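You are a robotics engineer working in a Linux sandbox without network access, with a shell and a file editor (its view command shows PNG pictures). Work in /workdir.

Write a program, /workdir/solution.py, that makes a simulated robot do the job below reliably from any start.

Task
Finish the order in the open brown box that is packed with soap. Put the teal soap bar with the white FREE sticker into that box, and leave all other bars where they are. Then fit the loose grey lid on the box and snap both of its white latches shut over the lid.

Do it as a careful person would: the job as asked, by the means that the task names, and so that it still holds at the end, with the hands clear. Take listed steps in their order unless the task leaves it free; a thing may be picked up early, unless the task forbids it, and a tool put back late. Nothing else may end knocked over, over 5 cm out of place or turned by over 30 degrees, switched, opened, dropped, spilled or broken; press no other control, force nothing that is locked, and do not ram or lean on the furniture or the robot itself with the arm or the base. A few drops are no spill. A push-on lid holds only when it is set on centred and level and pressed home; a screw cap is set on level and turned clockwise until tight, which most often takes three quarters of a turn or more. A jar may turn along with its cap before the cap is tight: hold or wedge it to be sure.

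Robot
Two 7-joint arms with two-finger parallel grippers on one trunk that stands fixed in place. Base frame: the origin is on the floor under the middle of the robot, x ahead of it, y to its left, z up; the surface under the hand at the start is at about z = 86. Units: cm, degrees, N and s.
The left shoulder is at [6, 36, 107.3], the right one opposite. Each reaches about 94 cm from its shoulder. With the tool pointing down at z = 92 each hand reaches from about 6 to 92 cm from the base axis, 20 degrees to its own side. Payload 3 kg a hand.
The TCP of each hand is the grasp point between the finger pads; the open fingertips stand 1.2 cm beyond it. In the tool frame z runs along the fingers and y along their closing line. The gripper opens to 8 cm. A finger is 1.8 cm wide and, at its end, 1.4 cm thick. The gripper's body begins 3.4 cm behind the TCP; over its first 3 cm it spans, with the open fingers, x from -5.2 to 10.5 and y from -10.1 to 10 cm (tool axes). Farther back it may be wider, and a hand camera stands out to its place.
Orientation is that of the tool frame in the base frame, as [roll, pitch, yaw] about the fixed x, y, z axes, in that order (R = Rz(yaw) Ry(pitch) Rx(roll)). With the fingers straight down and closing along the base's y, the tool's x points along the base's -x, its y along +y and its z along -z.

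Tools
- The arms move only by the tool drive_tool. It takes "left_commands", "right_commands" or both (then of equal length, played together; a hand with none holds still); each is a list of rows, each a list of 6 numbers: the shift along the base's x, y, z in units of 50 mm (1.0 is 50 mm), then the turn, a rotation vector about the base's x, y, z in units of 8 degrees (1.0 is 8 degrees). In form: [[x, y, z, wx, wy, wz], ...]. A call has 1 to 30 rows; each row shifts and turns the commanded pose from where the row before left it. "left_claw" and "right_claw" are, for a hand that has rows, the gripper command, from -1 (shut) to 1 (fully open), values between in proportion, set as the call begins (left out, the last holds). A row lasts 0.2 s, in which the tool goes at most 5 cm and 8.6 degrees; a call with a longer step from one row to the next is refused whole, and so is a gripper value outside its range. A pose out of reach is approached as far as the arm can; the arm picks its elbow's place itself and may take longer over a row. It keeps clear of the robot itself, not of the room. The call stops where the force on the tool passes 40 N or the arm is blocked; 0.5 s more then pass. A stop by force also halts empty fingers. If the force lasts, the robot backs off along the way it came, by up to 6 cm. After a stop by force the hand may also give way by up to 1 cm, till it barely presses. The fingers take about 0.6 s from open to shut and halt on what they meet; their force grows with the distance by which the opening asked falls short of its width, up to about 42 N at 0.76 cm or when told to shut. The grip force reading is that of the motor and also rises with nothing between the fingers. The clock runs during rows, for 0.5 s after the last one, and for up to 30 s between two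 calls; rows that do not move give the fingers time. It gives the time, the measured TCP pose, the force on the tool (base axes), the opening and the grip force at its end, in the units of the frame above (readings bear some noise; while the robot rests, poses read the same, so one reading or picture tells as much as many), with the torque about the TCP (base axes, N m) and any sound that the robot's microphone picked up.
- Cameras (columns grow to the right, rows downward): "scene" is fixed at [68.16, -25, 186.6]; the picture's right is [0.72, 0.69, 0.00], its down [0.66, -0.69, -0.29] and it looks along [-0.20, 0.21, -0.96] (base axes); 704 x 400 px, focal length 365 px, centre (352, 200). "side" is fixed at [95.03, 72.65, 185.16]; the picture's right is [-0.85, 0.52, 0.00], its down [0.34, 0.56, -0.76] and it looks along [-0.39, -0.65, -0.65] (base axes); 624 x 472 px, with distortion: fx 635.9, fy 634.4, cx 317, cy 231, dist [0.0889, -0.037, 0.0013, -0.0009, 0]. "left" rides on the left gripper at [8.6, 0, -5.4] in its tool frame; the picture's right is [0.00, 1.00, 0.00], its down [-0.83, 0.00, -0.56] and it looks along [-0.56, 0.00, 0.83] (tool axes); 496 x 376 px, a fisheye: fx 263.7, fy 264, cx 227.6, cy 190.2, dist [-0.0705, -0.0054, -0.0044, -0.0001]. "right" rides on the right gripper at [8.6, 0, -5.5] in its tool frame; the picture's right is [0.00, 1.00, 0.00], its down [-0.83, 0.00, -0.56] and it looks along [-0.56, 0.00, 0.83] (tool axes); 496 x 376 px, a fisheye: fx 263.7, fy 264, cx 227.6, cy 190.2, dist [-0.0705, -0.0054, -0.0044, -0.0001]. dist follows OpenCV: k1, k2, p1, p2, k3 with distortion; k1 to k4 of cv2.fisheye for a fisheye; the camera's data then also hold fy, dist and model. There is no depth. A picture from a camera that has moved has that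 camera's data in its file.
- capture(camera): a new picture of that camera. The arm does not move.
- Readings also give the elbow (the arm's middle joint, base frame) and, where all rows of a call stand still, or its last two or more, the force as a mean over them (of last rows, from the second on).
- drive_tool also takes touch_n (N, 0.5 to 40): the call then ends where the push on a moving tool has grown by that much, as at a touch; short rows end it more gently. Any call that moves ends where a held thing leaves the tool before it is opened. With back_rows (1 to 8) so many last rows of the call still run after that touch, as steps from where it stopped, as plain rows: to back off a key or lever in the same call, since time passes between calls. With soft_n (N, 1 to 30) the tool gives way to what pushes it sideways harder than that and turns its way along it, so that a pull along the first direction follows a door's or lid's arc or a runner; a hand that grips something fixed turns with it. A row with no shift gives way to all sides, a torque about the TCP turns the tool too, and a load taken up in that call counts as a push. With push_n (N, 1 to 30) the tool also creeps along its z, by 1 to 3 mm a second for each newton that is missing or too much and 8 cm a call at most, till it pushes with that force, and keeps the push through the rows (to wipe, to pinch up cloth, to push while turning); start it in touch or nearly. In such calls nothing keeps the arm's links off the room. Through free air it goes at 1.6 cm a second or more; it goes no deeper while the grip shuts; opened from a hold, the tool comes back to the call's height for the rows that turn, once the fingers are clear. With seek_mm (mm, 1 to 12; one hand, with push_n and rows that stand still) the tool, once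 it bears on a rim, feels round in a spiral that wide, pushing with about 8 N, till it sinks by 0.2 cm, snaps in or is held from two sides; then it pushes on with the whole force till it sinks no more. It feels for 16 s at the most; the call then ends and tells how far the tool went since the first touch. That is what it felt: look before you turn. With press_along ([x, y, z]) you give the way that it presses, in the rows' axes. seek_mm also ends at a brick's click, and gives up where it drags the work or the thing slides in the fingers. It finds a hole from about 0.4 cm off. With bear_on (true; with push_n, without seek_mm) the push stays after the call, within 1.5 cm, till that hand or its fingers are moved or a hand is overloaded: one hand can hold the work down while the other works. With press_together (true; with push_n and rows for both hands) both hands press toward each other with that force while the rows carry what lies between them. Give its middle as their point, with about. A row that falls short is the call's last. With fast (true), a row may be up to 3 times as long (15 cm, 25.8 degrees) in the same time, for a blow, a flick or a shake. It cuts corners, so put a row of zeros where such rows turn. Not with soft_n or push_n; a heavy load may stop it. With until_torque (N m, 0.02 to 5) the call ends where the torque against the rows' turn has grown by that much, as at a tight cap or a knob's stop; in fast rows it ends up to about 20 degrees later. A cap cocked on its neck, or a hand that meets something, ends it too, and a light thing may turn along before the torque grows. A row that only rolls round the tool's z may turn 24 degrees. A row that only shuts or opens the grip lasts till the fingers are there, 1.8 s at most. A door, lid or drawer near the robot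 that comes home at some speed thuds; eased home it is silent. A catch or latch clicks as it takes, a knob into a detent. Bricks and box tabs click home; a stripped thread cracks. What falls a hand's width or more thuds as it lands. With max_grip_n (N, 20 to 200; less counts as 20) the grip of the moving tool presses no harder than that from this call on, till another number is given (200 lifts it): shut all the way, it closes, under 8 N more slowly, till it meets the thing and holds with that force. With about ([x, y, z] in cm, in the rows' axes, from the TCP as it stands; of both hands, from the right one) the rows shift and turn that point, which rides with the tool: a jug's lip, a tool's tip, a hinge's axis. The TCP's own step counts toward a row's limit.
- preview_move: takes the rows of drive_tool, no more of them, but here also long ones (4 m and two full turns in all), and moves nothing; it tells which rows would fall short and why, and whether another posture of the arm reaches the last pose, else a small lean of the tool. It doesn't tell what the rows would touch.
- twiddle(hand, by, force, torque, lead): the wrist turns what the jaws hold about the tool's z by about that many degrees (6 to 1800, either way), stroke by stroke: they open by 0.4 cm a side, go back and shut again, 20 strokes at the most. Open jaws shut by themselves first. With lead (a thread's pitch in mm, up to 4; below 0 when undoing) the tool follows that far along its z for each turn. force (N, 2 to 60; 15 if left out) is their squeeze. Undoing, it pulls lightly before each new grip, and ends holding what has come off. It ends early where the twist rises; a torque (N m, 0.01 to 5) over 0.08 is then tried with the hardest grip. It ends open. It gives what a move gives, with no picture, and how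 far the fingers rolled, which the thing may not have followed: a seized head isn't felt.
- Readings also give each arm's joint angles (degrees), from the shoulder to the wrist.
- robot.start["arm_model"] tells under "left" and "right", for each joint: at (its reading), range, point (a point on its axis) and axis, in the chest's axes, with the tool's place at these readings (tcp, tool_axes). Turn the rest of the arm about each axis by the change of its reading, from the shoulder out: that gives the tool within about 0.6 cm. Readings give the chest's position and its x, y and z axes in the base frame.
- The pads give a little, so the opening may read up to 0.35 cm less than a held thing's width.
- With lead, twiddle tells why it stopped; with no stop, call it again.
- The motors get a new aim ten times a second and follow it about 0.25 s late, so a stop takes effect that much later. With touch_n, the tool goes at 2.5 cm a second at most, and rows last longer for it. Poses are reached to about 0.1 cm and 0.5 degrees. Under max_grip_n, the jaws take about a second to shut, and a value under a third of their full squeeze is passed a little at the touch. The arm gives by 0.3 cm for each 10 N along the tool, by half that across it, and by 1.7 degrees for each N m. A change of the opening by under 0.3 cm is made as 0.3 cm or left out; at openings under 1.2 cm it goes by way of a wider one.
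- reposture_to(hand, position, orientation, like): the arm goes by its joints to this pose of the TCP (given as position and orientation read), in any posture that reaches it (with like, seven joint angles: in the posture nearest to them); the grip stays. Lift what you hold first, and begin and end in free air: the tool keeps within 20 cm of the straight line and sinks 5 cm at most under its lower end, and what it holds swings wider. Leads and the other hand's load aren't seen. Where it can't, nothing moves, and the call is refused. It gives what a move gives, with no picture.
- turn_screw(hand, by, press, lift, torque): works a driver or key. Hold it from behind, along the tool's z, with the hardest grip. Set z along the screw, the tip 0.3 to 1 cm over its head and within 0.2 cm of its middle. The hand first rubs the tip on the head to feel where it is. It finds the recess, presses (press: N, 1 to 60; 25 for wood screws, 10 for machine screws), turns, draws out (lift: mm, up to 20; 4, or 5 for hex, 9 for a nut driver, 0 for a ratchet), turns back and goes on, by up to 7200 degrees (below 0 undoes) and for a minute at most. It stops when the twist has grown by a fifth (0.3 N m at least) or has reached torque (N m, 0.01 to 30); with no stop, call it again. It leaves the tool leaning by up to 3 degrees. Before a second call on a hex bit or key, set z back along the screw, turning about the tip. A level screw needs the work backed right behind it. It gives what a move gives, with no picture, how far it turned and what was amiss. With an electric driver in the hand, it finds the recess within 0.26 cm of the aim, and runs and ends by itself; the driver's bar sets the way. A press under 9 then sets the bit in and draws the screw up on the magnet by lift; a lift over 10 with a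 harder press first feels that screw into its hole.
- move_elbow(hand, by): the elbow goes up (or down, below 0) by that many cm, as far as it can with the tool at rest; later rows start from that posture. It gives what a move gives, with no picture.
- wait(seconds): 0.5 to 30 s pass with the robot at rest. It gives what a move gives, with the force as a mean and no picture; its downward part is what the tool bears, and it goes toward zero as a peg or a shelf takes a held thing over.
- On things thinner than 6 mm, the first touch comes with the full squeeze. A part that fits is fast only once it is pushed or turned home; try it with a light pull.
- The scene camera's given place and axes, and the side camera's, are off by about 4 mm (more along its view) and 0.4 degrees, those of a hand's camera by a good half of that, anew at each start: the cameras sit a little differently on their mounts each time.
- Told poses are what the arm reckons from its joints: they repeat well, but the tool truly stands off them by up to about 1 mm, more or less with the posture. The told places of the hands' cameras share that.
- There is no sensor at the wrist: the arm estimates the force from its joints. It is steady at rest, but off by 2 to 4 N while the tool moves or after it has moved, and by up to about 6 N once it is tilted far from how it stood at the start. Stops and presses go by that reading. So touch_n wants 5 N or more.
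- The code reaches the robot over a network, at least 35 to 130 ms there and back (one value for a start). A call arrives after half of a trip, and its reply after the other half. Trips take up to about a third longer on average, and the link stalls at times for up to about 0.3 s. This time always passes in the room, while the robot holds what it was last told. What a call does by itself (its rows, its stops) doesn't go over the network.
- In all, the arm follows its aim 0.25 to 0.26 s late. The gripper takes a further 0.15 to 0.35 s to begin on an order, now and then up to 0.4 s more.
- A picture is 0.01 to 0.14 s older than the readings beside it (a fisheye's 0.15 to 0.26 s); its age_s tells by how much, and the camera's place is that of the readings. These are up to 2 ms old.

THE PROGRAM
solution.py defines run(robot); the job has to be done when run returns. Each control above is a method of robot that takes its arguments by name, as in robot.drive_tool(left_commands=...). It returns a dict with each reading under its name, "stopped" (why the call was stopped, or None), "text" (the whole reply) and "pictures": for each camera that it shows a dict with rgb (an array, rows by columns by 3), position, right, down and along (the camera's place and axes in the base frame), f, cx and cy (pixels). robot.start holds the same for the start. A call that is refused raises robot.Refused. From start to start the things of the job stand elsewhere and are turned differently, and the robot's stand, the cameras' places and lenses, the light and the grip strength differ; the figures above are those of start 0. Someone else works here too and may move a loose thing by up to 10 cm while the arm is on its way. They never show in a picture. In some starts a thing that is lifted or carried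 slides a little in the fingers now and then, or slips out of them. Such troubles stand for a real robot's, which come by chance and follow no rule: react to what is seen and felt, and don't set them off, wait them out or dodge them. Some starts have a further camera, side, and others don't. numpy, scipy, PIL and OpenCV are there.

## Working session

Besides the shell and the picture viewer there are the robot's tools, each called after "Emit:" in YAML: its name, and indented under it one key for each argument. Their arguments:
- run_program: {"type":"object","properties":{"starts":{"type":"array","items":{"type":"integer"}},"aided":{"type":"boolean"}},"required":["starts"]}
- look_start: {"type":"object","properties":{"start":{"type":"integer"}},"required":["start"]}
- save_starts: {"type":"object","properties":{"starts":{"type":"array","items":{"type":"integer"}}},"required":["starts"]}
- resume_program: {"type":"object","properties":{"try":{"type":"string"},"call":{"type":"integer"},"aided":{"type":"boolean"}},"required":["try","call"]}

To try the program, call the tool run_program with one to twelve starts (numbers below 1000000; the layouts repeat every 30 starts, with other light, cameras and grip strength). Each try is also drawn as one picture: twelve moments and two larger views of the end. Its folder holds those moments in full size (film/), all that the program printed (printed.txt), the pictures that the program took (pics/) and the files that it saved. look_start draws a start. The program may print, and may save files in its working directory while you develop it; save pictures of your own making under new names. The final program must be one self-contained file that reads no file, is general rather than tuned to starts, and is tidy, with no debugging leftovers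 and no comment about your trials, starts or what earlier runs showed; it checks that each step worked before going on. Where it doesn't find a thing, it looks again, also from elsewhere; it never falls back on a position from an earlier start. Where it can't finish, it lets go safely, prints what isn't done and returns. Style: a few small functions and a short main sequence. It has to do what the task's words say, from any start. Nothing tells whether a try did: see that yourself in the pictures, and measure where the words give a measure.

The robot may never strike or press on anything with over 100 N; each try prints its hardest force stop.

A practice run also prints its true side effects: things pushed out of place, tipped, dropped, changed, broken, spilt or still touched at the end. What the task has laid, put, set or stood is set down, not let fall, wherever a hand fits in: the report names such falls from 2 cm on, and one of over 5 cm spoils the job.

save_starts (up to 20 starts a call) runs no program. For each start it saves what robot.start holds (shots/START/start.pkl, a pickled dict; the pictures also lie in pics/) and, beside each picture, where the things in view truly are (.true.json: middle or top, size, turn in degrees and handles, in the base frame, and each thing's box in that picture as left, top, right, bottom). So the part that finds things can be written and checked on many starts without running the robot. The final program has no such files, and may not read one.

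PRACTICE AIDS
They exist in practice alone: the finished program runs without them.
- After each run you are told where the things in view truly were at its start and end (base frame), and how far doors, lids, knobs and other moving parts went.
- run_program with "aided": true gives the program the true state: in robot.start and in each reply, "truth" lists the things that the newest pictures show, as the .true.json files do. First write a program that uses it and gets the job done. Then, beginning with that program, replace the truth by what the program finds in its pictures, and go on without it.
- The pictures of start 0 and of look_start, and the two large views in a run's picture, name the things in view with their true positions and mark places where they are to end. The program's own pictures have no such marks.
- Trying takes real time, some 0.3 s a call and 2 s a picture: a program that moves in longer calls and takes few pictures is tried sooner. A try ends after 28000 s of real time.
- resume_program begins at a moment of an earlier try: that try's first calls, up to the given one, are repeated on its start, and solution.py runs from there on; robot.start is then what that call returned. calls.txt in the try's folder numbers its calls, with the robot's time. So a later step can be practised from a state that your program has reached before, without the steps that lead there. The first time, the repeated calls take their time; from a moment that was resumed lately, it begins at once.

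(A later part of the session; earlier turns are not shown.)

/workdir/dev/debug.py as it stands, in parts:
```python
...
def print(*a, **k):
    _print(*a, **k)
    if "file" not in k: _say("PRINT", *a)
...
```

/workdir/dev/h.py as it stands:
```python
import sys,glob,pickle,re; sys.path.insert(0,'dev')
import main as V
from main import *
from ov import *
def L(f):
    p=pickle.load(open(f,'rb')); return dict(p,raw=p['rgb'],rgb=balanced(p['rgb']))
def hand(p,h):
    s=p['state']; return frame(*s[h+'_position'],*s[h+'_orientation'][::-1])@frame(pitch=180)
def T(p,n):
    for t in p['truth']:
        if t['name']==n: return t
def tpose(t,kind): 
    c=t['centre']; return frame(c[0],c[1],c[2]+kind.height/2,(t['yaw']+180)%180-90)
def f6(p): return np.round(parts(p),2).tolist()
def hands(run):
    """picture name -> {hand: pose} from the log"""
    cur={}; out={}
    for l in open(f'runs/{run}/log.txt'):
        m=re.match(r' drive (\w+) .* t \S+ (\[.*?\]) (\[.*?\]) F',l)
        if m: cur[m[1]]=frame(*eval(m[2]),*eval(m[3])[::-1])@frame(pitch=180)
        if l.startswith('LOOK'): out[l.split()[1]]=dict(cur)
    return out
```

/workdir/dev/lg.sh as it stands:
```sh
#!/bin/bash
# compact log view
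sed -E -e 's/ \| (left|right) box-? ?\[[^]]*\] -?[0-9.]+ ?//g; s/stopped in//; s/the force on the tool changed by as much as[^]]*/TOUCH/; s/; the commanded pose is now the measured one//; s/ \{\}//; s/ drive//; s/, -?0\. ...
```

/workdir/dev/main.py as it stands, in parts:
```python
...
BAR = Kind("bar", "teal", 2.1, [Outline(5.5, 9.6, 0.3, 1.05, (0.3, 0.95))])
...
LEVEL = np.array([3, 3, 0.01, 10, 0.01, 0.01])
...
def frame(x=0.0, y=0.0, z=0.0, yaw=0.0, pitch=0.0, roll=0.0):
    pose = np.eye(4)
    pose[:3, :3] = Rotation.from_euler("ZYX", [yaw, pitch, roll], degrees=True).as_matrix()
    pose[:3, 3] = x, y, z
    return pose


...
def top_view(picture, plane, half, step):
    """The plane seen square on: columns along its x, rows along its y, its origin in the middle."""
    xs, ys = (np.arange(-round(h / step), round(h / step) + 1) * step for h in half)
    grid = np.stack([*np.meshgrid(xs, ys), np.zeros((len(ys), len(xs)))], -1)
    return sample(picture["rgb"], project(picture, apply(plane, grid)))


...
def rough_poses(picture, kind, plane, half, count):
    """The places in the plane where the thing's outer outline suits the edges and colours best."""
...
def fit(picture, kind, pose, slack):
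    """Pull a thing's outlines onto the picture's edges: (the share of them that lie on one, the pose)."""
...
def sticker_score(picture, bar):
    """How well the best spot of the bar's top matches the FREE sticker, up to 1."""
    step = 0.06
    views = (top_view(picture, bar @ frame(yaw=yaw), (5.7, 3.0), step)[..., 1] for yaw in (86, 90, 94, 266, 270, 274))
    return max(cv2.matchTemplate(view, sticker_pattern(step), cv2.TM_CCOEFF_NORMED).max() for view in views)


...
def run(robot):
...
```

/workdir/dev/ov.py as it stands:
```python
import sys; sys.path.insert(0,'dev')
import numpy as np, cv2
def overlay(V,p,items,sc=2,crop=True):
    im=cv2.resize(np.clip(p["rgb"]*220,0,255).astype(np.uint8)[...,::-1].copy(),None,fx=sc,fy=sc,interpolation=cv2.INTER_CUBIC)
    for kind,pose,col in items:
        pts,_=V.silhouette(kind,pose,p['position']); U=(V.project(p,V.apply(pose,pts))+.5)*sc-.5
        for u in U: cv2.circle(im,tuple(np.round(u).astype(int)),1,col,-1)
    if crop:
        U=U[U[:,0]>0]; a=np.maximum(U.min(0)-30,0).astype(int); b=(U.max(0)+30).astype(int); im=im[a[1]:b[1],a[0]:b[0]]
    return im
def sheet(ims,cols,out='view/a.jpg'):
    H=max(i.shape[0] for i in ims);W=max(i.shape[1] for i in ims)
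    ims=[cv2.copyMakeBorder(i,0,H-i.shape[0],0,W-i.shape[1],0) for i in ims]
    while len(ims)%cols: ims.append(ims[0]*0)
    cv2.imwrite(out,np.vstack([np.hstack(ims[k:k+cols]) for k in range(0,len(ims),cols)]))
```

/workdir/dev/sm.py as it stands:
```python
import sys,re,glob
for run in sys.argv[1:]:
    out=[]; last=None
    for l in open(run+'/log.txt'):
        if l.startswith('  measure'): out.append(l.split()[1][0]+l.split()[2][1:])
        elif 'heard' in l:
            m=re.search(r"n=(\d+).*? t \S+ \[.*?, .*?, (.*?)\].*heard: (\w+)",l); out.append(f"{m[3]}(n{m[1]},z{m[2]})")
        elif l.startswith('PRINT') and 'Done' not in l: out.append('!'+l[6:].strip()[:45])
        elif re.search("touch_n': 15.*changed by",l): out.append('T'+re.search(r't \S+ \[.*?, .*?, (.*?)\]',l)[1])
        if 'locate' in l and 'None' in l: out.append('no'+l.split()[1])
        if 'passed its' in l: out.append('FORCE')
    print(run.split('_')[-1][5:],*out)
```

Emit:
run_program:
  starts: [51,65,66,67,68,70,71,73,74,76]
  aided: true

```text
start 51: the program ran to its end; ended at 242 s after 128 calls; force stops 0; side effects: none; picture: runs/012_start51/film.png
truly, at the start (base frame, cm): stickered soap bar middle [48.7, 37.0, 87.0], turned -126.0 degrees; storage box middle [68.7, -13.3, 93.0], turned -88.0 degrees; left box-one latch middle [68.1, 1.6, 98.2], turned to 170.0 degrees (shut 0.0, open 170.0); right box-one latch middle [69.2, -28.1, 98.2], turned to 170.0 degrees (shut 0.0, open 170.0); soap bar middle [66.2, -7.4, 93.6], turned -88.0 degrees; soap bar middle [66.6, -18.9, 93.6], turned -87.0 degrees
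truly, at the end (base frame, cm): stickered soap bar middle [66.2, -9.2, 95.7], turned -88.0 degrees; storage box middle [68.7, -13.3, 93.0], turned -88.0 degrees; left box-one latch middle [68.1, 0.5, 100.1], turned to -0.0 degrees (shut 0.0, open 170.0); right box-one latch middle [69.2, -27.1, 100.1], turned to -0.0 degrees (shut 0.0, open 170.0); box lid middle [68.7, -13.3, 99.6], turned -88.0 degrees; soap bar middle [66.2, -7.4, 93.6], turned -88.0 degrees; soap bar middle [66.6, -19.0, 93.6], turned -87.0 degrees; soap bar middle [73.4, -7.0, 93.6], turned -89.0 degrees; soap bar middle [73.8, -18.7, 93.6], turned -87.0 degrees; soap bar middle [66.0, -19.1, 91.5], turned -88.0 degrees; soap bar middle [65.6, -19.2, 89.4], turned -88.0 degrees; soap bar middle [65.2, -19.2, 87.3], turned -88.0 degrees; soap bar middle [83.8, 9.7, 87.0], turned -89.0 degrees
truly, parts that move: left box-one latch turns from 0 (shut) to 170 (open) degrees: 170 at the start, -0 to 170 on the way, -0 at the end; right box-one latch turns from 0 (shut) to 170 (open) degrees: 170 at the start, -0 to 170 on the way, -0 at the end
pack_bar: the bar is not where it was seen
Done.

start 65: the program ran to its end; ended at 170 s after 95 calls; force stops 0; side effects: none; picture: runs/012_start65/film.png
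truly, at the start (base frame, cm): stickered soap bar middle [44.5, 21.9, 87.0], turned -29.0 degrees; storage box middle [68.7, -13.2, 93.0], turned -88.0 degrees; left box-one latch middle [68.1, 1.6, 98.2], turned to 170.0 degrees (shut 0.0, open 170.0); right box-one latch middle [69.2, -28.1, 98.2], turned to 170.0 degrees (shut 0.0, open 170.0); soap bar middle [66.6, -18.9, 93.6], turned -87.0 degrees; soap bar middle [66.0, -19.1, 91.5], turned -88.0 degrees; soap bar middle [65.6, -19.2, 89.4], turned -88.0 degrees; soap bar middle [66.2, -7.3, 93.6], turned -88.0 degrees; soap bar middle [73.9, -18.7, 93.7], turned -86.0 degrees; box lid middle [44.0, -10.0, 86.7], turned -90.0 degrees; soap bar middle [65.2, -19.2, 87.3], turned -88.0 degrees; soap bar middle [65.5, -7.5, 91.5], turned -88.0 degrees; soap bar middle [73.5, -18.9, 91.6], turned -87.0 degrees
truly, at the end (base frame, cm): stickered soap bar middle [66.3, -8.7, 95.7], turned -88.0 degrees; storage box middle [68.7, -13.3, 93.0], turned -88.0 degrees; left box-one latch middle [68.2, 0.5, 100.1], turned to -0.0 degrees (shut 0.0, open 170.0); right box-one latch middle [69.2, -27.1, 100.1], turned to -0.0 degrees (shut 0.0, open 170.0); box lid middle [68.7, -13.3, 99.6], turned -88.0 degrees; soap bar middle [66.3, -7.3, 93.6], turned -88.0 degrees; soap bar middle [66.6, -18.9, 93.6], turned -87.0 degrees; soap bar middle [73.4, -7.0, 93.6], turned -89.0 degrees; soap bar middle [73.8, -18.8, 93.6], turned -87.0 degrees; soap bar middle [66.0, -19.1, 91.5], turned -88.0 degrees; soap bar middle [65.6, -7.5, 91.5], turned -88.0 degrees; soap bar middle [73.4, -18.9, 91.5], turned -87.0 degrees; soap bar middle [73.0, -7.2, 91.5], turned -88.0 degrees; soap bar middle [65.6, -19.2, 89.4],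 turned -88.0 degrees; soap bar middle [65.2, -19.2, 87.3], turned -88.0 degrees; soap bar middle [83.8, 9.7, 87.0], turned -89.0 degrees
truly, parts that move: left box-one latch turns from 0 (shut) to 170 (open) degrees: 170 at the start, -0 to 170 on the way, -0 at the end; right box-one latch turns from 0 (shut) to 170 (open) degrees: 170 at the start, -0 to 170 on the way, -0 at the end
Done.

start 66: the program ran to its end; ended at 170 s after 98 calls; force stops 0; side effects: none; picture: runs/012_start66/film.png
truly, at the start (base frame, cm): stickered soap bar middle [44.4, 23.7, 87.0], turned -150.0 degrees; storage box middle [63.7, -13.2, 93.0], turned -88.0 degrees; left box-one latch middle [63.1, 1.6, 98.2], turned to 170.0 degrees (shut 0.0, open 170.0); right box-one latch middle [64.2, -28.1, 98.2], turned to 170.0 degrees (shut 0.0, open 170.0); soap bar middle [61.2, -7.3, 93.6], turned -88.0 degrees; soap bar middle [68.4, -7.0, 93.7], turned -89.0 degrees; soap bar middle [60.5, -7.5, 91.5], turned -88.0 degrees; soap bar middle [68.0, -7.2, 91.6], turned -89.0 degrees; soap bar middle [61.6, -18.9, 93.6], turned -87.0 degrees; soap bar middle [60.1, -7.6, 89.4], turned -88.0 degrees; soap bar middle [61.0, -19.1, 91.5], turned -88.0 degrees; soap bar middle [67.6, -7.2, 89.5], turned -90.0 degrees; soap bar middle [59.8, -7.6, 87.3], turned -88.0 degrees; soap bar middle [78.8, 9.7, 87.0], turned -89.0 degrees; soap bar middle [60.6, -19.2, 89.4], turned -88.0 degrees; soap bar middle [68.9, -18.7, 93.7], turned -86.0 degrees
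truly, at the end (base frame, cm): stickered soap bar middle [61.3, -9.6, 95.7], turned 92.0 degrees; storage box middle [63.7, -13.2, 93.0], turned -88.0 degrees; left box-one latch middle [63.2, 0.6, 100.1], turned to -0.0 degrees (shut 0.0, open 170.0); right box-one latch middle [64.2, -27.0, 100.1], turned to -0.0 degrees (shut 0.0, open 170.0); box lid middle [63.7, -13.2, 99.6], turned -87.0 degrees; soap bar middle [61.2, -7.3, 93.6], turned -88.0 degrees; soap bar middle [61.6, -18.9, 93.6], turned -87.0 degrees; soap bar middle [68.3, -7.0, 93.6], turned -89.0 degrees; soap bar middle [68.8, -18.7, 93.6], turned -87.0 degrees; soap bar middle [61.0, -19.1, 91.5], turned -88.0 degrees; soap bar middle [68.4, -18.9, 91.5], turned -87.0 degrees; soap bar middle [78.8, 9.7, 87.0], turned -89.0 degrees
truly, parts that move: left box-one latch turns from 0 (shut) to 170 (open) degrees: 170 at the start, -0 to 170 on the way, -0 at the end; right box-one latch turns from 0 (shut) to 170 (open) degrees: 170 at the start, -0 to 170 on the way, -0 at the end
Done.

start 67: the program ran to its end; ended at 177 s after 99 calls; force stops 0; side effects: none; picture: runs/012_start67/film.png
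truly, at the start (base frame, cm): stickered soap bar middle [46.5, 18.4, 87.0], turned -16.0 degrees; storage box middle [63.7, -13.2, 93.0], turned -88.0 degrees; left box-one latch middle [63.1, 1.6, 98.2], turned to 170.0 degrees (shut 0.0, open 170.0); right box-one latch middle [64.2, -28.1, 98.2], turned to 170.0 degrees (shut 0.0, open 170.0); soap bar middle [61.6, -18.9, 93.6], turned -87.0 degrees; soap bar middle [61.0, -19.1, 91.5], turned -88.0 degrees; soap bar middle [68.9, -18.7, 93.7], turned -86.0 degrees; soap bar middle [68.5, -18.9, 91.6], turned -87.0 degrees; soap bar middle [60.6, -19.2, 89.4], turned -88.0 degrees; soap bar middle [68.1, -19.0, 89.5], turned -87.0 degrees; soap bar middle [60.2, -19.2, 87.3], turned -88.0 degrees; soap bar middle [61.2, -7.3, 93.6], turned -88.0 degrees; soap bar middle [60.5, -7.5, 91.5], turned -88.0 degrees; soap bar middle [68.4, -7.0, 93.7], turned -89.0 degrees; soap bar middle [68.0, -7.2, 91.6], turned -89.0 degrees; soap bar middle [60.1, -7.6, 89.4], turned -88.0 degrees
truly, at the end (base frame, cm): stickered soap bar middle [61.1, -9.1, 95.7], turned -87.0 degrees; storage box middle [63.7, -13.3, 93.0], turned -88.0 degrees; left box-one latch middle [63.2, 0.5, 100.1], turned to -0.0 degrees (shut 0.0, open 170.0); right box-one latch middle [64.2, -27.1, 100.1], turned to -0.0 degrees (shut 0.0, open 170.0); box lid middle [63.7, -13.3, 99.6], turned -88.0 degrees; soap bar middle [61.2, -7.4, 93.6], turned -88.0 degrees; soap bar middle [61.6, -19.0, 93.6], turned -87.0 degrees; soap bar middle [68.3, -7.0, 93.6], turned -89.0 degrees; soap bar middle [68.8, -18.8, 93.6], turned -87.0 degrees; soap bar middle [60.5, -7.5, 91.5], turned -88.0 degrees; soap bar middle [61.0, -19.1, 91.5],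 turned -88.0 degrees; soap bar middle [68.4, -18.9, 91.5], turned -87.0 degrees; soap bar middle [60.1, -7.6, 89.4], turned -88.0 degrees; soap bar middle [60.6, -19.2, 89.4], turned -88.0 degrees; soap bar middle [78.8, 9.7, 87.0], turned -89.0 degrees
truly, parts that move: left box-one latch turns from 0 (shut) to 170 (open) degrees: 170 at the start, -0 to 170 on the way, -0 at the end; right box-one latch turns from 0 (shut) to 170 (open) degrees: 170 at the start, -0 to 170 on the way, -0 at the end
Done.

start 68: the program ran to its end; ended at 177 s after 100 calls; force stops 0; side effects: none; picture: runs/012_start68/film.png
truly, at the start (base frame, cm): stickered soap bar middle [51.5, 33.3, 87.0], turned -101.0 degrees; storage box middle [63.7, -13.2, 93.0], turned -88.0 degrees; left box-one latch middle [63.1, 1.6, 98.2], turned to 170.0 degrees (shut 0.0, open 170.0); right box-one latch middle [64.2, -28.1, 98.2], turned to 170.0 degrees (shut 0.0, open 170.0); soap bar middle [61.6, -18.9, 93.6], turned -87.0 degrees; soap bar middle [61.0, -19.1, 91.5], turned -88.0 degrees; soap bar middle [61.2, -7.3, 93.6], turned -88.0 degrees; soap bar middle [60.6, -19.2, 89.4], turned -88.0 degrees; soap bar middle [68.9, -18.7, 93.7], turned -86.0 degrees; soap bar middle [60.5, -7.5, 91.5], turned -88.0 degrees; soap bar middle [68.4, -7.0, 93.7], turned -89.0 degrees; soap bar middle [68.5, -18.9, 91.6], turned -87.0 degrees; soap bar middle [60.2, -19.2, 87.3], turned -88.0 degrees; soap bar middle [60.1, -7.6, 89.4], turned -88.0 degrees; soap bar middle [68.0, -7.2, 91.6], turned -89.0 degrees; soap bar middle [68.1, -19.0, 89.5], turned -87.0 degrees
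truly, at the end (base frame, cm): stickered soap bar middle [61.1, -9.5, 95.7], turned -88.0 degrees; storage box middle [63.7, -13.3, 93.0], turned -88.0 degrees; left box-one latch middle [63.1, 0.6, 100.1], turned to -0.0 degrees (shut 0.0, open 170.0); right box-one latch middle [64.2, -27.1, 100.1], turned to -0.0 degrees (shut 0.0, open 170.0); box lid middle [63.7, -13.3, 99.6], turned -87.0 degrees; soap bar middle [61.2, -7.3, 93.6], turned -88.0 degrees; soap bar middle [61.6, -18.9, 93.6], turned -87.0 degrees; soap bar middle [68.4, -7.0, 93.6], turned -89.0 degrees; soap bar middle [68.8, -18.7, 93.6], turned -87.0 degrees; soap bar middle [68.4, -18.9, 91.5], turned -87.0 degrees; soap bar middle [60.2, -19.2, 87.3], turned -88.0 degrees; soap bar middle [78.8, 9.7, 87.0], turned -89.0 degrees
truly, parts that move: left box-one latch turns from 0 (shut) to 170 (open) degrees: 170 at the start, -0 to 170 on the way, -0 at the end; right box-one latch turns from 0 (shut) to 170 (open) degrees: 170 at the start, -0 to 170 on the way, -0 at the end
Done.

start 70: the program ran to its end; ended at 177 s after 94 calls; force stops 0; side effects: none; picture: runs/012_start70/film.png
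truly, at the start (base frame, cm): stickered soap bar middle [38.7, 24.3, 87.0], turned -144.0 degrees; storage box middle [68.7, -13.2, 93.0], turned -88.0 degrees; left box-one latch middle [68.1, 1.6, 98.2], turned to 170.0 degrees (shut 0.0, open 170.0); right box-one latch middle [69.2, -28.1, 98.2], turned to 170.0 degrees (shut 0.0, open 170.0); soap bar middle [66.6, -18.9, 93.6], turned -87.0 degrees; soap bar middle [66.0, -19.1, 91.5], turned -88.0 degrees; soap bar middle [65.6, -19.2, 89.4], turned -88.0 degrees; soap bar middle [73.9, -18.7, 93.7], turned -86.0 degrees; soap bar middle [65.2, -19.2, 87.3], turned -88.0 degrees; soap bar middle [66.2, -7.3, 93.6], turned -88.0 degrees; box lid middle [44.0, -10.0, 86.7], turned -90.0 degrees
truly, at the end (base frame, cm): stickered soap bar middle [66.0, -8.5, 95.7], turned -88.0 degrees; storage box middle [68.7, -13.3, 93.0], turned -88.0 degrees; left box-one latch middle [68.1, 0.6, 100.1], turned to -0.0 degrees (shut 0.0, open 170.0); right box-one latch middle [69.2, -27.1, 100.1], turned to -0.0 degrees (shut 0.0, open 170.0); box lid middle [68.7, -13.3, 99.6], turned -87.0 degrees; soap bar middle [66.2, -7.3, 93.6], turned -88.0 degrees; soap bar middle [66.6, -18.9, 93.6], turned -87.0 degrees; soap bar middle [73.4, -7.0, 93.6], turned -89.0 degrees; soap bar middle [73.8, -18.7, 93.6], turned -87.0 degrees; soap bar middle [65.5, -7.5, 91.5], turned -88.0 degrees; soap bar middle [66.0, -19.1, 91.5], turned -88.0 degrees; soap bar middle [65.1, -7.6, 89.4], turned -88.0 degrees; soap bar middle [65.6, -19.2, 89.4], turned -88.0 degrees; soap bar middle [83.8, 9.7, 87.0], turned -89.0 degrees
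truly, parts that move: left box-one latch turns from 0 (shut) to 170 (open) degrees: 170 at the start, -0 to 170 on the way, -0 at the end; right box-one latch turns from 0 (shut) to 170 (open) degrees: 170 at the start, -0 to 170 on the way, -0 at the end
Done.

start 71: the program ran to its end; ended at 173 s after 99 calls; force stops 0; side effects: none; picture: runs/012_start71/film.png
truly, at the start (base frame, cm): stickered soap bar middle [53.6, 28.4, 87.0], turned 74.0 degrees; storage box middle [68.7, -8.3, 93.0], turned -88.0 degrees; left box-one latch middle [68.1, 6.6, 98.2], turned to 170.0 degrees (shut 0.0, open 170.0); right box-one latch middle [69.2, -23.1, 98.2], turned to 170.0 degrees (shut 0.0, open 170.0); soap bar middle [66.2, -2.4, 93.6], turned -88.0 degrees; soap bar middle [65.5, -2.5, 91.5], turned -88.0 degrees; soap bar middle [73.4, -2.0, 93.7], turned -89.0 degrees; soap bar middle [65.1, -2.6, 89.4], turned -88.0 degrees; soap bar middle [73.0, -2.2, 91.6], turned -89.0 degrees; soap bar middle [64.8, -2.6, 87.3], turned -88.0 degrees; box lid middle [44.0, -5.0, 86.7], turned -90.0 degrees; soap bar middle [72.6, -2.2, 89.5], turned -90.0 degrees; soap bar middle [66.6, -13.9, 93.6], turned -87.0 degrees; soap bar middle [72.2, -2.3, 87.4], turned -89.0 degrees; soap bar middle [66.0, -14.1, 91.5], turned -88.0 degrees
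truly, at the end (base frame, cm): stickered soap bar middle [66.1, -4.9, 95.7], turned 92.0 degrees; storage box middle [68.7, -8.4, 93.0], turned -88.0 degrees; left box-one latch middle [68.1, 5.4, 100.1], turned to -0.0 degrees (shut 0.0, open 170.0); right box-one latch middle [69.2, -22.3, 100.1], turned to -0.0 degrees (shut 0.0, open 170.0); box lid middle [68.7, -8.4, 99.6], turned -87.0 degrees; soap bar middle [66.2, -2.5, 93.6], turned -88.0 degrees; soap bar middle [66.6, -14.1, 93.6], turned -87.0 degrees; soap bar middle [73.3, -2.2, 93.6], turned -89.0 degrees; soap bar middle [73.8, -13.9, 93.6], turned -87.0 degrees; soap bar middle [65.5, -2.7, 91.5], turned -88.0 degrees; soap bar middle [66.0, -14.3, 91.5], turned -88.0 degrees; soap bar middle [72.9, -2.3, 91.5], turned -88.0 degrees; soap bar middle [73.4, -14.1, 91.5], turned -87.0 degrees; soap bar middle [72.5, -2.4, 89.4], turned -89.0 degrees; soap bar middle [72.1, -2.5, 87.3], turned -89.0 degrees; soap bar middle [72.6, -14.1, 87.3], turned -87.0 degrees
truly, parts that move: left box-one latch turns from 0 (shut) to 170 (open) degrees: 170 at the start, -0 to 170 on the way, -0 at the end; right box-one latch turns from 0 (shut) to 170 (open) degrees: 170 at the start, -0 to 170 on the way, -0 at the end
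Done.

start 73: the program ran to its end; ended at 166 s after 92 calls; force stops 0; side effects: none; picture: runs/012_start73/film.png
truly, at the start (base frame, cm): stickered soap bar middle [29.9, 28.0, 87.0], turned -89.0 degrees; storage box middle [63.7, -3.3, 93.0], turned -88.0 degrees; left box-one latch middle [63.1, 11.6, 98.2], turned to 170.0 degrees (shut 0.0, open 170.0); right box-one latch middle [64.2, -18.1, 98.2], turned to 170.0 degrees (shut 0.0, open 170.0); soap bar middle [61.6, -8.9, 93.6], turned -87.0 degrees; soap bar middle [61.0, -9.1, 91.5], turned -88.0 degrees; soap bar middle [68.9, -8.7, 93.7], turned -86.0 degrees; soap bar middle [60.6, -9.2, 89.4], turned -88.0 degrees; soap bar middle [68.5, -8.9, 91.6], turned -87.0 degrees; soap bar middle [61.2, 2.6, 93.6], turned -88.0 degrees; soap bar middle [60.2, -9.2, 87.3], turned -88.0 degrees; soap bar middle [68.1, -9.0, 89.5], turned -87.0 degrees; soap bar middle [60.5, 2.5, 91.5], turned -88.0 degrees; soap bar middle [67.6, -8.9, 87.4], turned -86.0 degrees; soap bar middle [68.4, 3.0, 93.7], turned -89.0 degrees; soap bar middle [60.1, 2.4, 89.4], turned -88.0 degrees
truly, at the end (base frame, cm): stickered soap bar middle [61.5, -8.2, 95.7], turned -87.0 degrees; storage box middle [63.7, -3.2, 93.0], turned -88.0 degrees; left box-one latch middle [63.2, 10.6, 100.1], turned to -0.0 degrees (shut 0.0, open 170.0); right box-one latch middle [64.2, -17.0, 100.1], turned to -0.0 degrees (shut 0.0, open 170.0); box lid middle [63.7, -3.2, 99.6], turned -87.0 degrees; soap bar middle [61.2, 2.7, 93.6], turned -88.0 degrees; soap bar middle [61.6, -8.9, 93.6], turned -87.0 degrees; soap bar middle [68.4, 3.0, 93.6], turned -89.0 degrees; soap bar middle [68.8,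 -8.7, 93.6], turned -87.0 degrees; soap bar middle [61.0, -9.1, 91.5], turned -88.0 degrees; soap bar middle [68.4, -8.9, 91.5], turned -88.0 degrees; soap bar middle [60.1, 2.4, 89.4], turned -88.0 degrees; soap bar middle [60.6, -9.2, 89.4], turned -88.0 degrees; soap bar middle [59.8, 2.4, 87.3], turned -88.0 degrees; soap bar middle [60.2, -9.1, 87.3], turned -88.0 degrees; soap bar middle [78.8, 19.7, 87.0], turned -89.0 degrees
truly, parts that move: left box-one latch turns from 0 (shut) to 170 (open) degrees: 170 at the start, -0 to 170 on the way, -0 at the end; right box-one latch turns from 0 (shut) to 170 (open) degrees: 170 at the start, -0 to 170 on the way, -0 at the end; right box-two latch turns from 0 (shut) to 170 (open) degrees: -0 at the start, -0 to -0 on the way, -0 at the end
Done.

start 74: the program ran to its end; ended at 167 s after 94 calls; force stops 0; side effects: none; picture: runs/012_start74/film.png
truly, at the start (base frame, cm): stickered soap bar middle [45.3, 26.2, 87.0], turned 97.0 degrees; storage box middle [63.7, -3.2, 93.0], turned -88.0 degrees; left box-one latch middle [63.1, 11.6, 98.2], turned to 170.0 degrees (shut 0.0, open 170.0); right box-one latch middle [64.2, -18.1, 98.2], turned to 170.0 degrees (shut 0.0, open 170.0); soap bar middle [61.6, -8.9, 93.6], turned -87.0 degrees; soap bar middle [61.0, -9.1, 91.5], turned -88.0 degrees; soap bar middle [68.9, -8.7, 93.7], turned -86.0 degrees; soap bar middle [60.6, -9.2, 89.4], turned -88.0 degrees; soap bar middle [68.5, -8.9, 91.6], turned -87.0 degrees; soap bar middle [60.2, -9.2, 87.3], turned -88.0 degrees; soap bar middle [68.1, -9.0, 89.5], turned -87.0 degrees; soap bar middle [61.2, 2.7, 93.6], turned -88.0 degrees; soap bar middle [67.6,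 -8.9, 87.4], turned -86.0 degrees; soap bar middle [60.5, 2.5, 91.5], turned -88.0 degrees
truly, at the end (base frame, cm): stickered soap bar middle [61.4, 0.7, 95.7], turned 92.0 degrees; storage box middle [63.7, -3.2, 93.0], turned -88.0 degrees; left box-one latch middle [63.1, 10.6, 100.1], turned to -0.0 degrees (shut 0.0, open 170.0); right box-one latch middle [64.2, -17.0, 100.1], turned to -0.0 degrees (shut 0.0, open 170.0); box lid middle [63.7, -3.2, 99.6], turned -88.0 degrees; soap bar middle [61.2, 2.7, 93.6], turned -88.0 degrees; soap bar middle [61.6, -8.9, 93.6], turned -87.0 degrees; soap bar middle [68.4, 3.0, 93.6], turned -89.0 degrees; soap bar middle [68.8, -8.7, 93.6], turned -87.0 degrees; soap bar middle [60.5, 2.5, 91.5], turned -88.0 degrees; soap bar middle [61.0, -9.1, 91.5], turned -88.0 degrees; soap bar middle [68.4, -8.9, 91.5], turned -87.0 degrees; soap bar middle [60.1, 2.4, 89.4], turned -88.0 degrees; soap bar middle [60.6, -9.2, 89.4], turned -88.0 degrees; soap bar middle [60.2, -9.1, 87.3], turned -88.0 degrees; soap bar middle [78.8, 19.7, 87.0], turned -89.0 degrees
truly, parts that move: left box-one latch turns from 0 (shut) to 170 (open) degrees: 170 at the start, -0 to 170 on the way, -0 at the end; right box-one latch turns from 0 (shut) to 170 (open) degrees: 170 at the start, -0 to 170 on the way, -0 at the end
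Done.

start 76: the program ran to its end; ended at 238 s after 131 calls; force stops 0; side effects: none; picture: runs/012_start76/film.png
truly, at the start (base frame, cm): stickered soap bar middle [38.6, 26.8, 87.0], turned -53.0 degrees; storage box middle [63.7, -13.2, 93.0], turned -88.0 degrees; left box-one latch middle [63.1, 1.6, 98.2], turned to 170.0 degrees (shut 0.0, open 170.0); right box-one latch middle [64.2, -28.1, 98.2], turned to 170.0 degrees (shut 0.0, open 170.0); soap bar middle [61.6, -18.9, 93.6], turned -87.0 degrees; soap bar middle [61.0, -19.1, 91.5], turned -88.0 degrees; soap bar middle [68.9, -18.7, 93.7], turned -86.0 degrees; soap bar middle [60.6, -19.2, 89.4], turned -88.0 degrees; soap bar middle [61.2, -7.3, 93.6], turned -88.0 degrees; soap bar middle [68.5, -18.9, 91.6], turned -87.0 degrees; soap bar middle [60.5, -7.5, 91.5], turned -88.0 degrees; soap bar middle [68.1, -19.0, 89.5], turned -87.0 degrees; soap bar middle [68.4, -7.0, 93.7], turned -89.0 degrees; soap bar middle [60.1, -7.6, 89.4], turned -88.0 degrees; soap bar middle [68.0, -7.2, 91.6], turned -89.0 degrees
truly, at the end (base frame, cm): stickered soap bar middle [60.9, -8.9, 95.7], turned -88.0 degrees; storage box middle [63.7, -13.3, 93.0], turned -88.0 degrees; left box-one latch middle [63.2, 0.6, 100.1], turned to -0.0 degrees (shut 0.0, open 170.0); right box-one latch middle [64.2, -27.1, 100.1], turned to -0.0 degrees (shut 0.0, open 170.0); box lid middle [63.7, -13.3, 99.6], turned -88.0 degrees; soap bar middle [61.2, -7.4, 93.6], turned -88.0 degrees; soap bar middle [61.6, -18.9, 93.6], turned -87.0 degrees; soap bar middle [68.4, -7.0, 93.6], turned -89.0 degrees; soap bar middle [68.8, -18.7, 93.6], turned -87.0 degrees; soap bar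 middle [61.0, -19.1, 91.5], turned -88.0 degrees; soap bar middle [68.4, -18.9, 91.5], turned -87.0 degrees; soap bar middle [60.6, -19.2, 89.4], turned -88.0 degrees; soap bar middle [68.0, -19.0, 89.4], turned -87.0 degrees; soap bar middle [78.8, 9.7, 87.0], turned -89.0 degrees
truly, parts that move: left box-one latch turns from 0 (shut) to 170 (open) degrees: 170 at the start, -0 to 170 on the way, -0 at the end; right box-one latch turns from 0 (shut) to 170 (open) degrees: 170 at the start, -0 to 170 on the way, -0 at the end
pack_bar: what the left hand held slipped out
pack_bar: the bar does not show in the box
Done.
```

```bash
cd /workdir && python3 dev/sm.py runs/012_*; bash dev/lg.sh runs/012_start51/log.txt | grep -E "locate bar|LOOK|PRINT" | sed -n 11,30p | cut -c1-60; bash dev/lg.sh runs/012_start76/log.txt | grep -E "locate bar|LOOK|PRINT|heard" | sed -n 11,48p | cut -c1-70
```

```text
51 nobar nobar nobar nobar nobar !pack_bar: the bar is not where it was seen nobar b.00 l.75 l.73 snap(n9,z100.75) l.00 click(n11,z102.12) click(n10,z102.15)
65 nobar b.00 l.74 l.76 snap(n9,z100.72) l.00 click(n11,z102.14) click(n11,z102.13)
66 nobar b.00 l.81 l.71 l.76 l.77 snap(n9,z100.73) l.99 click(n7,z102.45) click(n7,z102.3)
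67 nobar b.00 l.78 l.73 l.75 l.77 snap(n9,z101.01) l.00 click(n12,z102.14) click(n7,z102.35)
68 nobar nobar b.00 l.77 l.72 snap(n10,z101.03) l.00 click(n7,z102.45) click(n11,z102.05)
70 nobar b.00 l.72 l.72 snap(n9,z100.61) l.98 click(n7,z102.38) click(n11,z101.95)
71 nobar b.00 l.76 l.76 l.77 l.74 snap(n9,z100.7) l.00 click(n7,z102.32) click(n10,z102.1)
73 nobar b.00 l.75 l.78 snap(n9,z100.76) l.97 click(n7,z102.38) click(n7,z102.39)
74 nobar b.00 l.77 l.76 snap(n9,z100.66) l.97 click(n7,z102.33) click(n11,z102.04)
76 nobar !pack_bar: what the left hand held slipped out nobar nobar !pack_bar: the bar does not show in the box b.00 l.74 l.74 snap(n9,z100.76) l.96 click(n7,z102.31) click(n7,z102.37)
LOOK 10_scene bar [48.7,37.0,87.0] -126.0 0 | box [68.7,-13.
  locate bar [73.77,48.02,88.1,-34.86] (16.5s)
LOOK 11_left 
  locate bar None (0.9s)
LOOK 12_left 
  locate bar None (0.6s)
LOOK 13_left 
  locate bar None (0.9s)
LOOK 14_left 
  locate bar None (0.5s)
PRINT pack_bar: the bar is not where it was seen
LOOK 15_left bar [48.7,37.0,87.0] -126.0 0 | box [68.7,-13.3
LOOK 16_right bar [48.7,37.0,87.0] -126.0 0 | box [68.7,-13.
LOOK 17_scene bar [48.7,37.0,87.0] -126.0 0 | box [68.7,-13.
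LOOK 18_left bar [48.7,37.0,87.0] -126.0 0 | box [68.7,-13.3
LOOK 19_right bar [48.7,37.0,87.0] -126.0 0 | box [68.7,-13.
LOOK 20_left bar [48.7,37.0,87.0] -126.0 0 | box [68.7,-13.3
LOOK 21_right bar [48.7,37.0,87.0] -126.0 0 | box [68.7,-13.
  locate bar None (0.8s)
LOOK 22_left bar [48.7,37.0,87.0] -126.0 0 | box [68.7,-13.3
LOOK 10_scene 
  locate bar [38.6,27.62,88.1,37.49] (8.8s)
LOOK 11_left 
  locate bar [38.58,26.91,88.1,-142.31] (0.6s)
LOOK 12_left 
  locate bar [38.75,26.78,88.1,-142.24] (0.2s)
PRINT pack_bar: what the left hand held slipped out
LOOK 13_left 
LOOK 14_right 
LOOK 15_scene 
LOOK 16_left bar [39.1,27.0,87.0] -56.0 0 | box [63.7,-13.2,93.0] -88.
LOOK 17_right bar [39.1,27.0,87.0] -56.0 0 | box [63.7,-13.2,93.0] -88
LOOK 18_left bar [39.1,27.0,87.0] -56.0 0 | box [63.7,-13.2,93.0] -88.
LOOK 19_right bar [39.1,27.0,87.0] -56.0 0 | box [63.7,-13.2,93.0] -88
  locate bar None (1.3s)
LOOK 20_left bar [39.1,27.0,87.0] -56.0 0 | box [63.7,-13.2,93.0] -88.
LOOK 21_right 
LOOK 22_scene 
  locate bar [39.1,27.83,88.1,34.23] (7.4s)
LOOK 23_left 
  locate bar [39.08,27.12,88.1,-145.77] (0.5s)
LOOK 24_left 
  locate bar [38.93,27.56,88.1,-145.66] (0.4s)
LOOK 25_right bar [60.9,-8.9,104.2] -88.0 0 | box [63.7,-13.2,93.0] -8
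LOOK 26_left bar [60.9,-8.9,95.7] -88.0 0 | box [63.7,-13.2,93.0] -88.
LOOK 27_right bar [60.9,-8.9,95.7] -88.0 0 | box [63.7,-13.2,93.0] -88
  locate bar None (1.2s)
PRINT pack_bar: the bar does not show in the box
LOOK 28_left bar [60.9,-8.9,95.7] -88.0 0 | box [63.7,-13.2,93.0] -88.
LOOK 29_right 
LOOK 30_scene 
LOOK 31_left bar [60.9,-8.9,95.7] -88.0 0 | box [63.7,-13.2,93.0] -88.
LOOK 32_right bar [60.9,-8.9,95.7] -88.0 0 | box [63.7,-13.2,93.0] -88
LOOK 33_left bar [60.9,-8.9,95.7] -88.0 0 | box [63.7,-13.2,93.0] -88.
LOOK 34_right bar [60.9,-8.9,95.7] -88.0 0 | box [63.7,-13.2,93.0] -88
  locate bar [60.78,-8.46,96.8,1.02] (1.1s)
LOOK 35_left bar [60.9,-8.9,95.7] -88.0 0 | box [63.7,-13.2,93.0] -88.
LOOK 36_right 
```

```bash
cd /workdir && python3 - <<'EOF'
import sys; sys.path.insert(0,'dev')
from h import *
ims=[]
r='runs/012_start51/'
for n in ['08_left','09_right','10_scene']:
    p=L(r+n+'.pkl')
    for rough in rough_poses(p,BAR,frame(60,5,88.1),(45,55),8):
        s,q=fit(p,BAR,rough,LEVEL)
        if s>0.4:
            k=sticker_score(p,q); print(n,f6(q)[:4],round(s,2),round(k,2))
            if k>0.7: ims.append(cv2.resize(np.clip(top_view(p,q@frame(yaw=90),(7,4),0.06)*220,0,255).astype(np.uint8)[...,::-1],None,fx=1.3,fy=1.3))
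r='runs/012_start76/'
for n in ['26_left','27_right','33_left','34_right']:
    p=L(r+n+'.pkl'); pl=frame(63.7,-13.2,96.8,2)
    for rough in rough_poses(p,BAR,pl,(14,18),8):
        s,q=fit(p,BAR,rough,LEVEL)
        k=sticker_score(p,q)
        if k>0.65: print(n,f6(q)[:4],round(s,2),round(k,2))
    ims.append(cv2.resize(np.clip(top_view(p,frame(60.9,-8.9,96.8,92),(7,4),0.06)*220,0,255).astype(np.uint8)[...,::-1],None,fx=1.3,fy=1.3))
sheet(ims,4)
EOF
```

```text
08_left [83.04, 9.18, 88.1, 1.51] 0.74 0.66
08_left [69.66, -21.44, 88.1, 3.63] 0.43 0.64
08_left [48.3, 36.57, 88.1, -36.33] 0.83 0.81
08_left [70.17, -28.76, 88.1, 2.93] 0.57 0.56
08_left [72.87, -18.07, 88.1, -1.25] 0.42 0.6
09_right [73.77, 48.02, 88.1, -34.86] 0.96 0.78
09_right [81.65, 48.14, 88.1, -19.71] 0.54 0.77
09_right [70.82, -16.61, 88.1, 5.42] 0.44 0.59
09_right [69.75, -21.32, 88.1, 2.04] 0.51 0.64
09_right [70.68, -5.25, 88.1, 0.95] 0.53 0.66
09_right [69.32, -13.19, 88.1, 2.45] 0.42 0.63
09_right [49.86, 35.1, 88.1, -36.82] 0.43 0.74
10_scene [84.54, 9.98, 88.1, 1.1] 0.86 0.65
10_scene [74.02, 47.34, 88.1, -32.79] 0.75 0.73
10_scene [82.02, 47.62, 88.1, -21.87] 0.51 0.75
10_scene [68.9, -15.17, 88.1, 0.14] 0.46 0.6
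10_scene [69.22, -21.59, 88.1, 4.59] 0.51 0.59
10_scene [65.9, -5.03, 88.1, -89.26] 0.57 0.57
26_left [60.87, -8.62, 96.8, 2.03] 0.6 0.89
26_left [63.1, -13.34, 96.8, 6.06] 0.47 0.89
27_right [60.63, -9.62, 96.8, 2.76] 0.67 0.8
33_left [60.8, -8.47, 96.8, 1.1] 0.53 0.79
34_right [60.9, -9.37, 96.8, -0.23] 0.24 0.78
34_right [61.39, -13.75, 96.8, 1.32] 0.47 0.79
```

View /workdir/view/a.jpg

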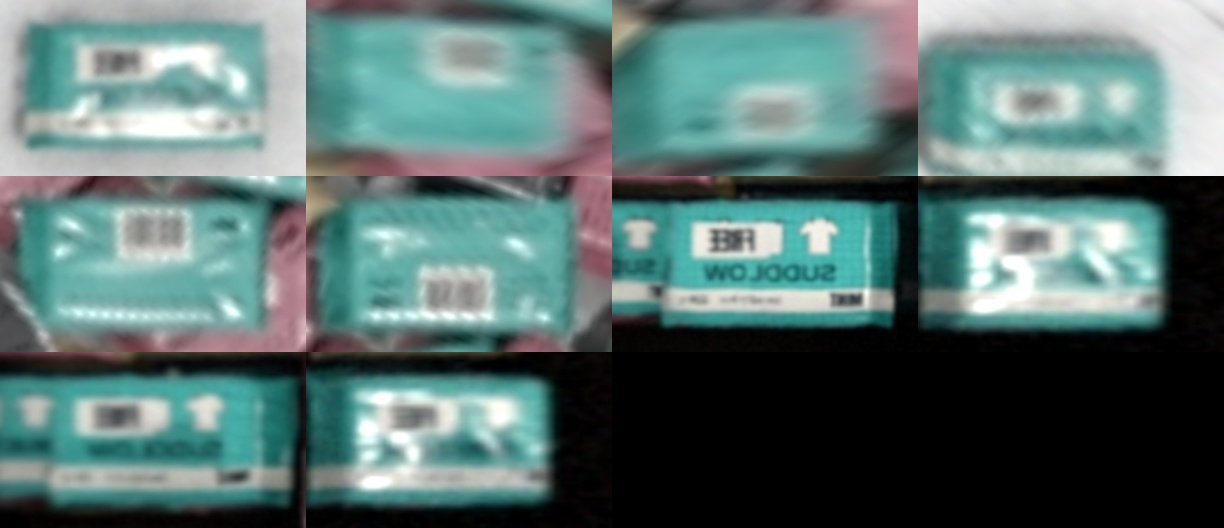

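```bash
cd /workdir && cat > dev/t_st.py <<'EOF'
import sys; sys.path.insert(0,'dev')
from h import *
from multiprocessing import Pool
def one(run):
    lines=open(run+'/log.txt').read().split('\n'); out=[]; looks=[]; n3=n1=0; truth=None
    for l in lines:
        if l.startswith('LOOK'): looks.append(l.split()[1])
        elif l.startswith('  locate'):
            if l.split()[1]=='bar' and ((len(looks)==3 and n3<1) or (len(looks)==1 and n1<3)):
                n3+=len(looks)==3; n1+=len(looks)==1
                for n in looks:
                    p=L(f'{run}/{n}.pkl'); t=T(p,'stickered soap bar') or truth
                    if t is None or t['centre'][2]>88: continue
                    c=np.array(t['centre'])
                    plane=frame(60,5,88.1) if len(looks)==3 else frame(*(p['position']+p['along']*(p['position'][2]-88.1)/-p['along'][2])[:2],88.1)
                    for r in rough_poses(p,BAR,plane,(45,55) if len(looks)==3 else (22,22),8):
                        s,q=fit(p,BAR,r,LEVEL)
                        if s>0.45:
                            st=dict(pose=q,run=run[5:],n=n,share=s,dist=norm(p['position']-q[:3,3]),err=norm(q[:2,3]-c[:2]),score=sticker_score(p,q),fresh=T(p,'stickered soap bar') is not None,
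                               view=top_view(p,q@frame(yaw=90),(7,4),0.06))
                            out.append(st)
            if looks:
                t=T(L(f'{run}/{looks[-1]}.pkl'),'stickered soap bar'); truth=t or truth
            looks=[]
    return out
if __name__=='__main__':
    cv2.setNumThreads(1)
    R=sum(Pool().map(one,sorted(glob.glob('runs/01[012]_*'))),[])
    pickle.dump(R,open('dev/t_st.pkl','wb'))
EOF
time OMP_NUM_THREADS=1 OPENBLAS_NUM_THREADS=1 python3 dev/t_st.py; cat > dev/t_st2.py <<'EOF'
import pickle,numpy as np
R=pickle.load(open('/workdir/dev/t_st.pkl','rb'))
for lo,hi in ((0,15),(15,30),(30,45),(45,52),(52,60),(60,70),(70,90),(90,200)):
    t=sorted(r['score'] for r in R if lo<=r['dist']<hi and r['err']<2); f=sorted((r['score'] for r in R if lo<=r['dist']<hi and r['err']>11),reverse=True)
    print(lo,hi,'true',len(t),np.round(t[:5],2),'med',np.round(np.median(t),2) if t else '','false',len(f),np.round(f[:5],2))
EOF
python3 dev/t_st2.py
```

```text
0 15 true 21 [0.79 0.79 0.8  0.81 0.82] med 0.9 false 0 []
15 30 true 42 [0.86 0.89 0.9  0.9  0.9 ] med 0.92 false 14 [0.63 0.62 0.62 0.62 0.61]
30 45 true 21 [0.8  0.8  0.8  0.8  0.81] med 0.84 false 5 [0.6  0.6  0.59 0.58 0.57]
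45 52 true 4 [0.78 0.81 0.84 0.84] med 0.82 false 24 [0.74 0.74 0.73 0.72 0.72]
52 60 true 12 [0.74 0.76 0.76 0.77 0.77] med 0.78 false 46 [0.76 0.75 0.75 0.75 0.75]
60 70 true 9 [0.66 0.66 0.71 0.72 0.75] med 0.75 false 67 [0.76 0.75 0.74 0.73 0.72]
70 90 true 1 [0.7] med 0.7 false 72 [0.79 0.79 0.78 0.78 0.78]
90 200 true 17 [0.73 0.78 0.81 0.81 0.81] med 0.86 false 131 [0.76 0.75 0.75 0.75 0.73]
real	1m58.770s
user	3m26.704s
sys	0m1.781s
```

```bash
cd /workdir && python3 - <<'EOF'
import sys; sys.path.insert(0,'dev')
from h import *
r='runs/012_start51/'
for n in ['11_left','12_left']:
    p=L(r+n+'.pkl')
    for rough in rough_poses(p,BAR,frame(73.8,48,88.1),(18,18),8):
        s,q=fit(p,BAR,rough,LEVEL)
        print(n,f6(q)[:4],round(s,2),round(sticker_score(p,q),2),round(norm(p['position']-q[:3,3])))
R=pickle.load(open('dev/t_st.pkl','rb'))
t=[r for r in R if r['err']<2]
print('true share by dist',[(lo,np.round(sorted(r['share'] for r in t if lo<=r['dist']<hi)[:4],2).tolist()) for lo,hi in ((0,15),(15,30),(30,50))])
ims=[np.clip(r['view']*220,0,255).astype(np.uint8)[::-1,:,::-1] for r in sorted([r for r in t if r['dist']<15],key=lambda r:r['score'])[:5]]
ims+=[np.clip(r['view']*220,0,255).astype(np.uint8)[::-1,:,::-1] for r in sorted([r for r in t if 15<r['dist']<30],key=lambda r:r['score'])[:5]]
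ims.append(np.clip(top_view(p,frame(73.8,48,90.1,55),(7,4),0.06)*220,0,255).astype(np.uint8)[::-1,:,::-1])
sheet(ims,5)
EOF
```

```text
11_left [81.03, 46.14, 88.1, -21.83] 0.51 0.55 21
11_left [72.37, 44.88, 88.1, -33.11] 0.65 0.57 23
11_left [76.17, 46.97, 88.1, 58.85] 0.43 0.52 21
11_left [81.31, 50.7, 88.1, 41.77] 0.14 0.53 20
11_left [72.13, 49.49, 88.1, 57.75] 0.46 0.55 21
12_left [81.05, 46.18, 88.1, -21.74] 0.51 0.56 21
12_left [72.94, 45.73, 88.1, -32.62] 0.68 0.57 22
12_left [76.85, 49.45, 88.1, -79.04] 0.19 0.56 20
12_left [81.38, 51.46, 88.1, 35.16] 0.17 0.53 20
12_left [77.93, 43.95, 88.1, 68.43] 0.44 0.52 22
true share by dist [(0, [0.6, 0.6, 0.6, 0.75]), (15, [0.46, 0.6, 0.67, 0.72]), (30, [0.74, 0.76, 0.79, 0.79])]
```

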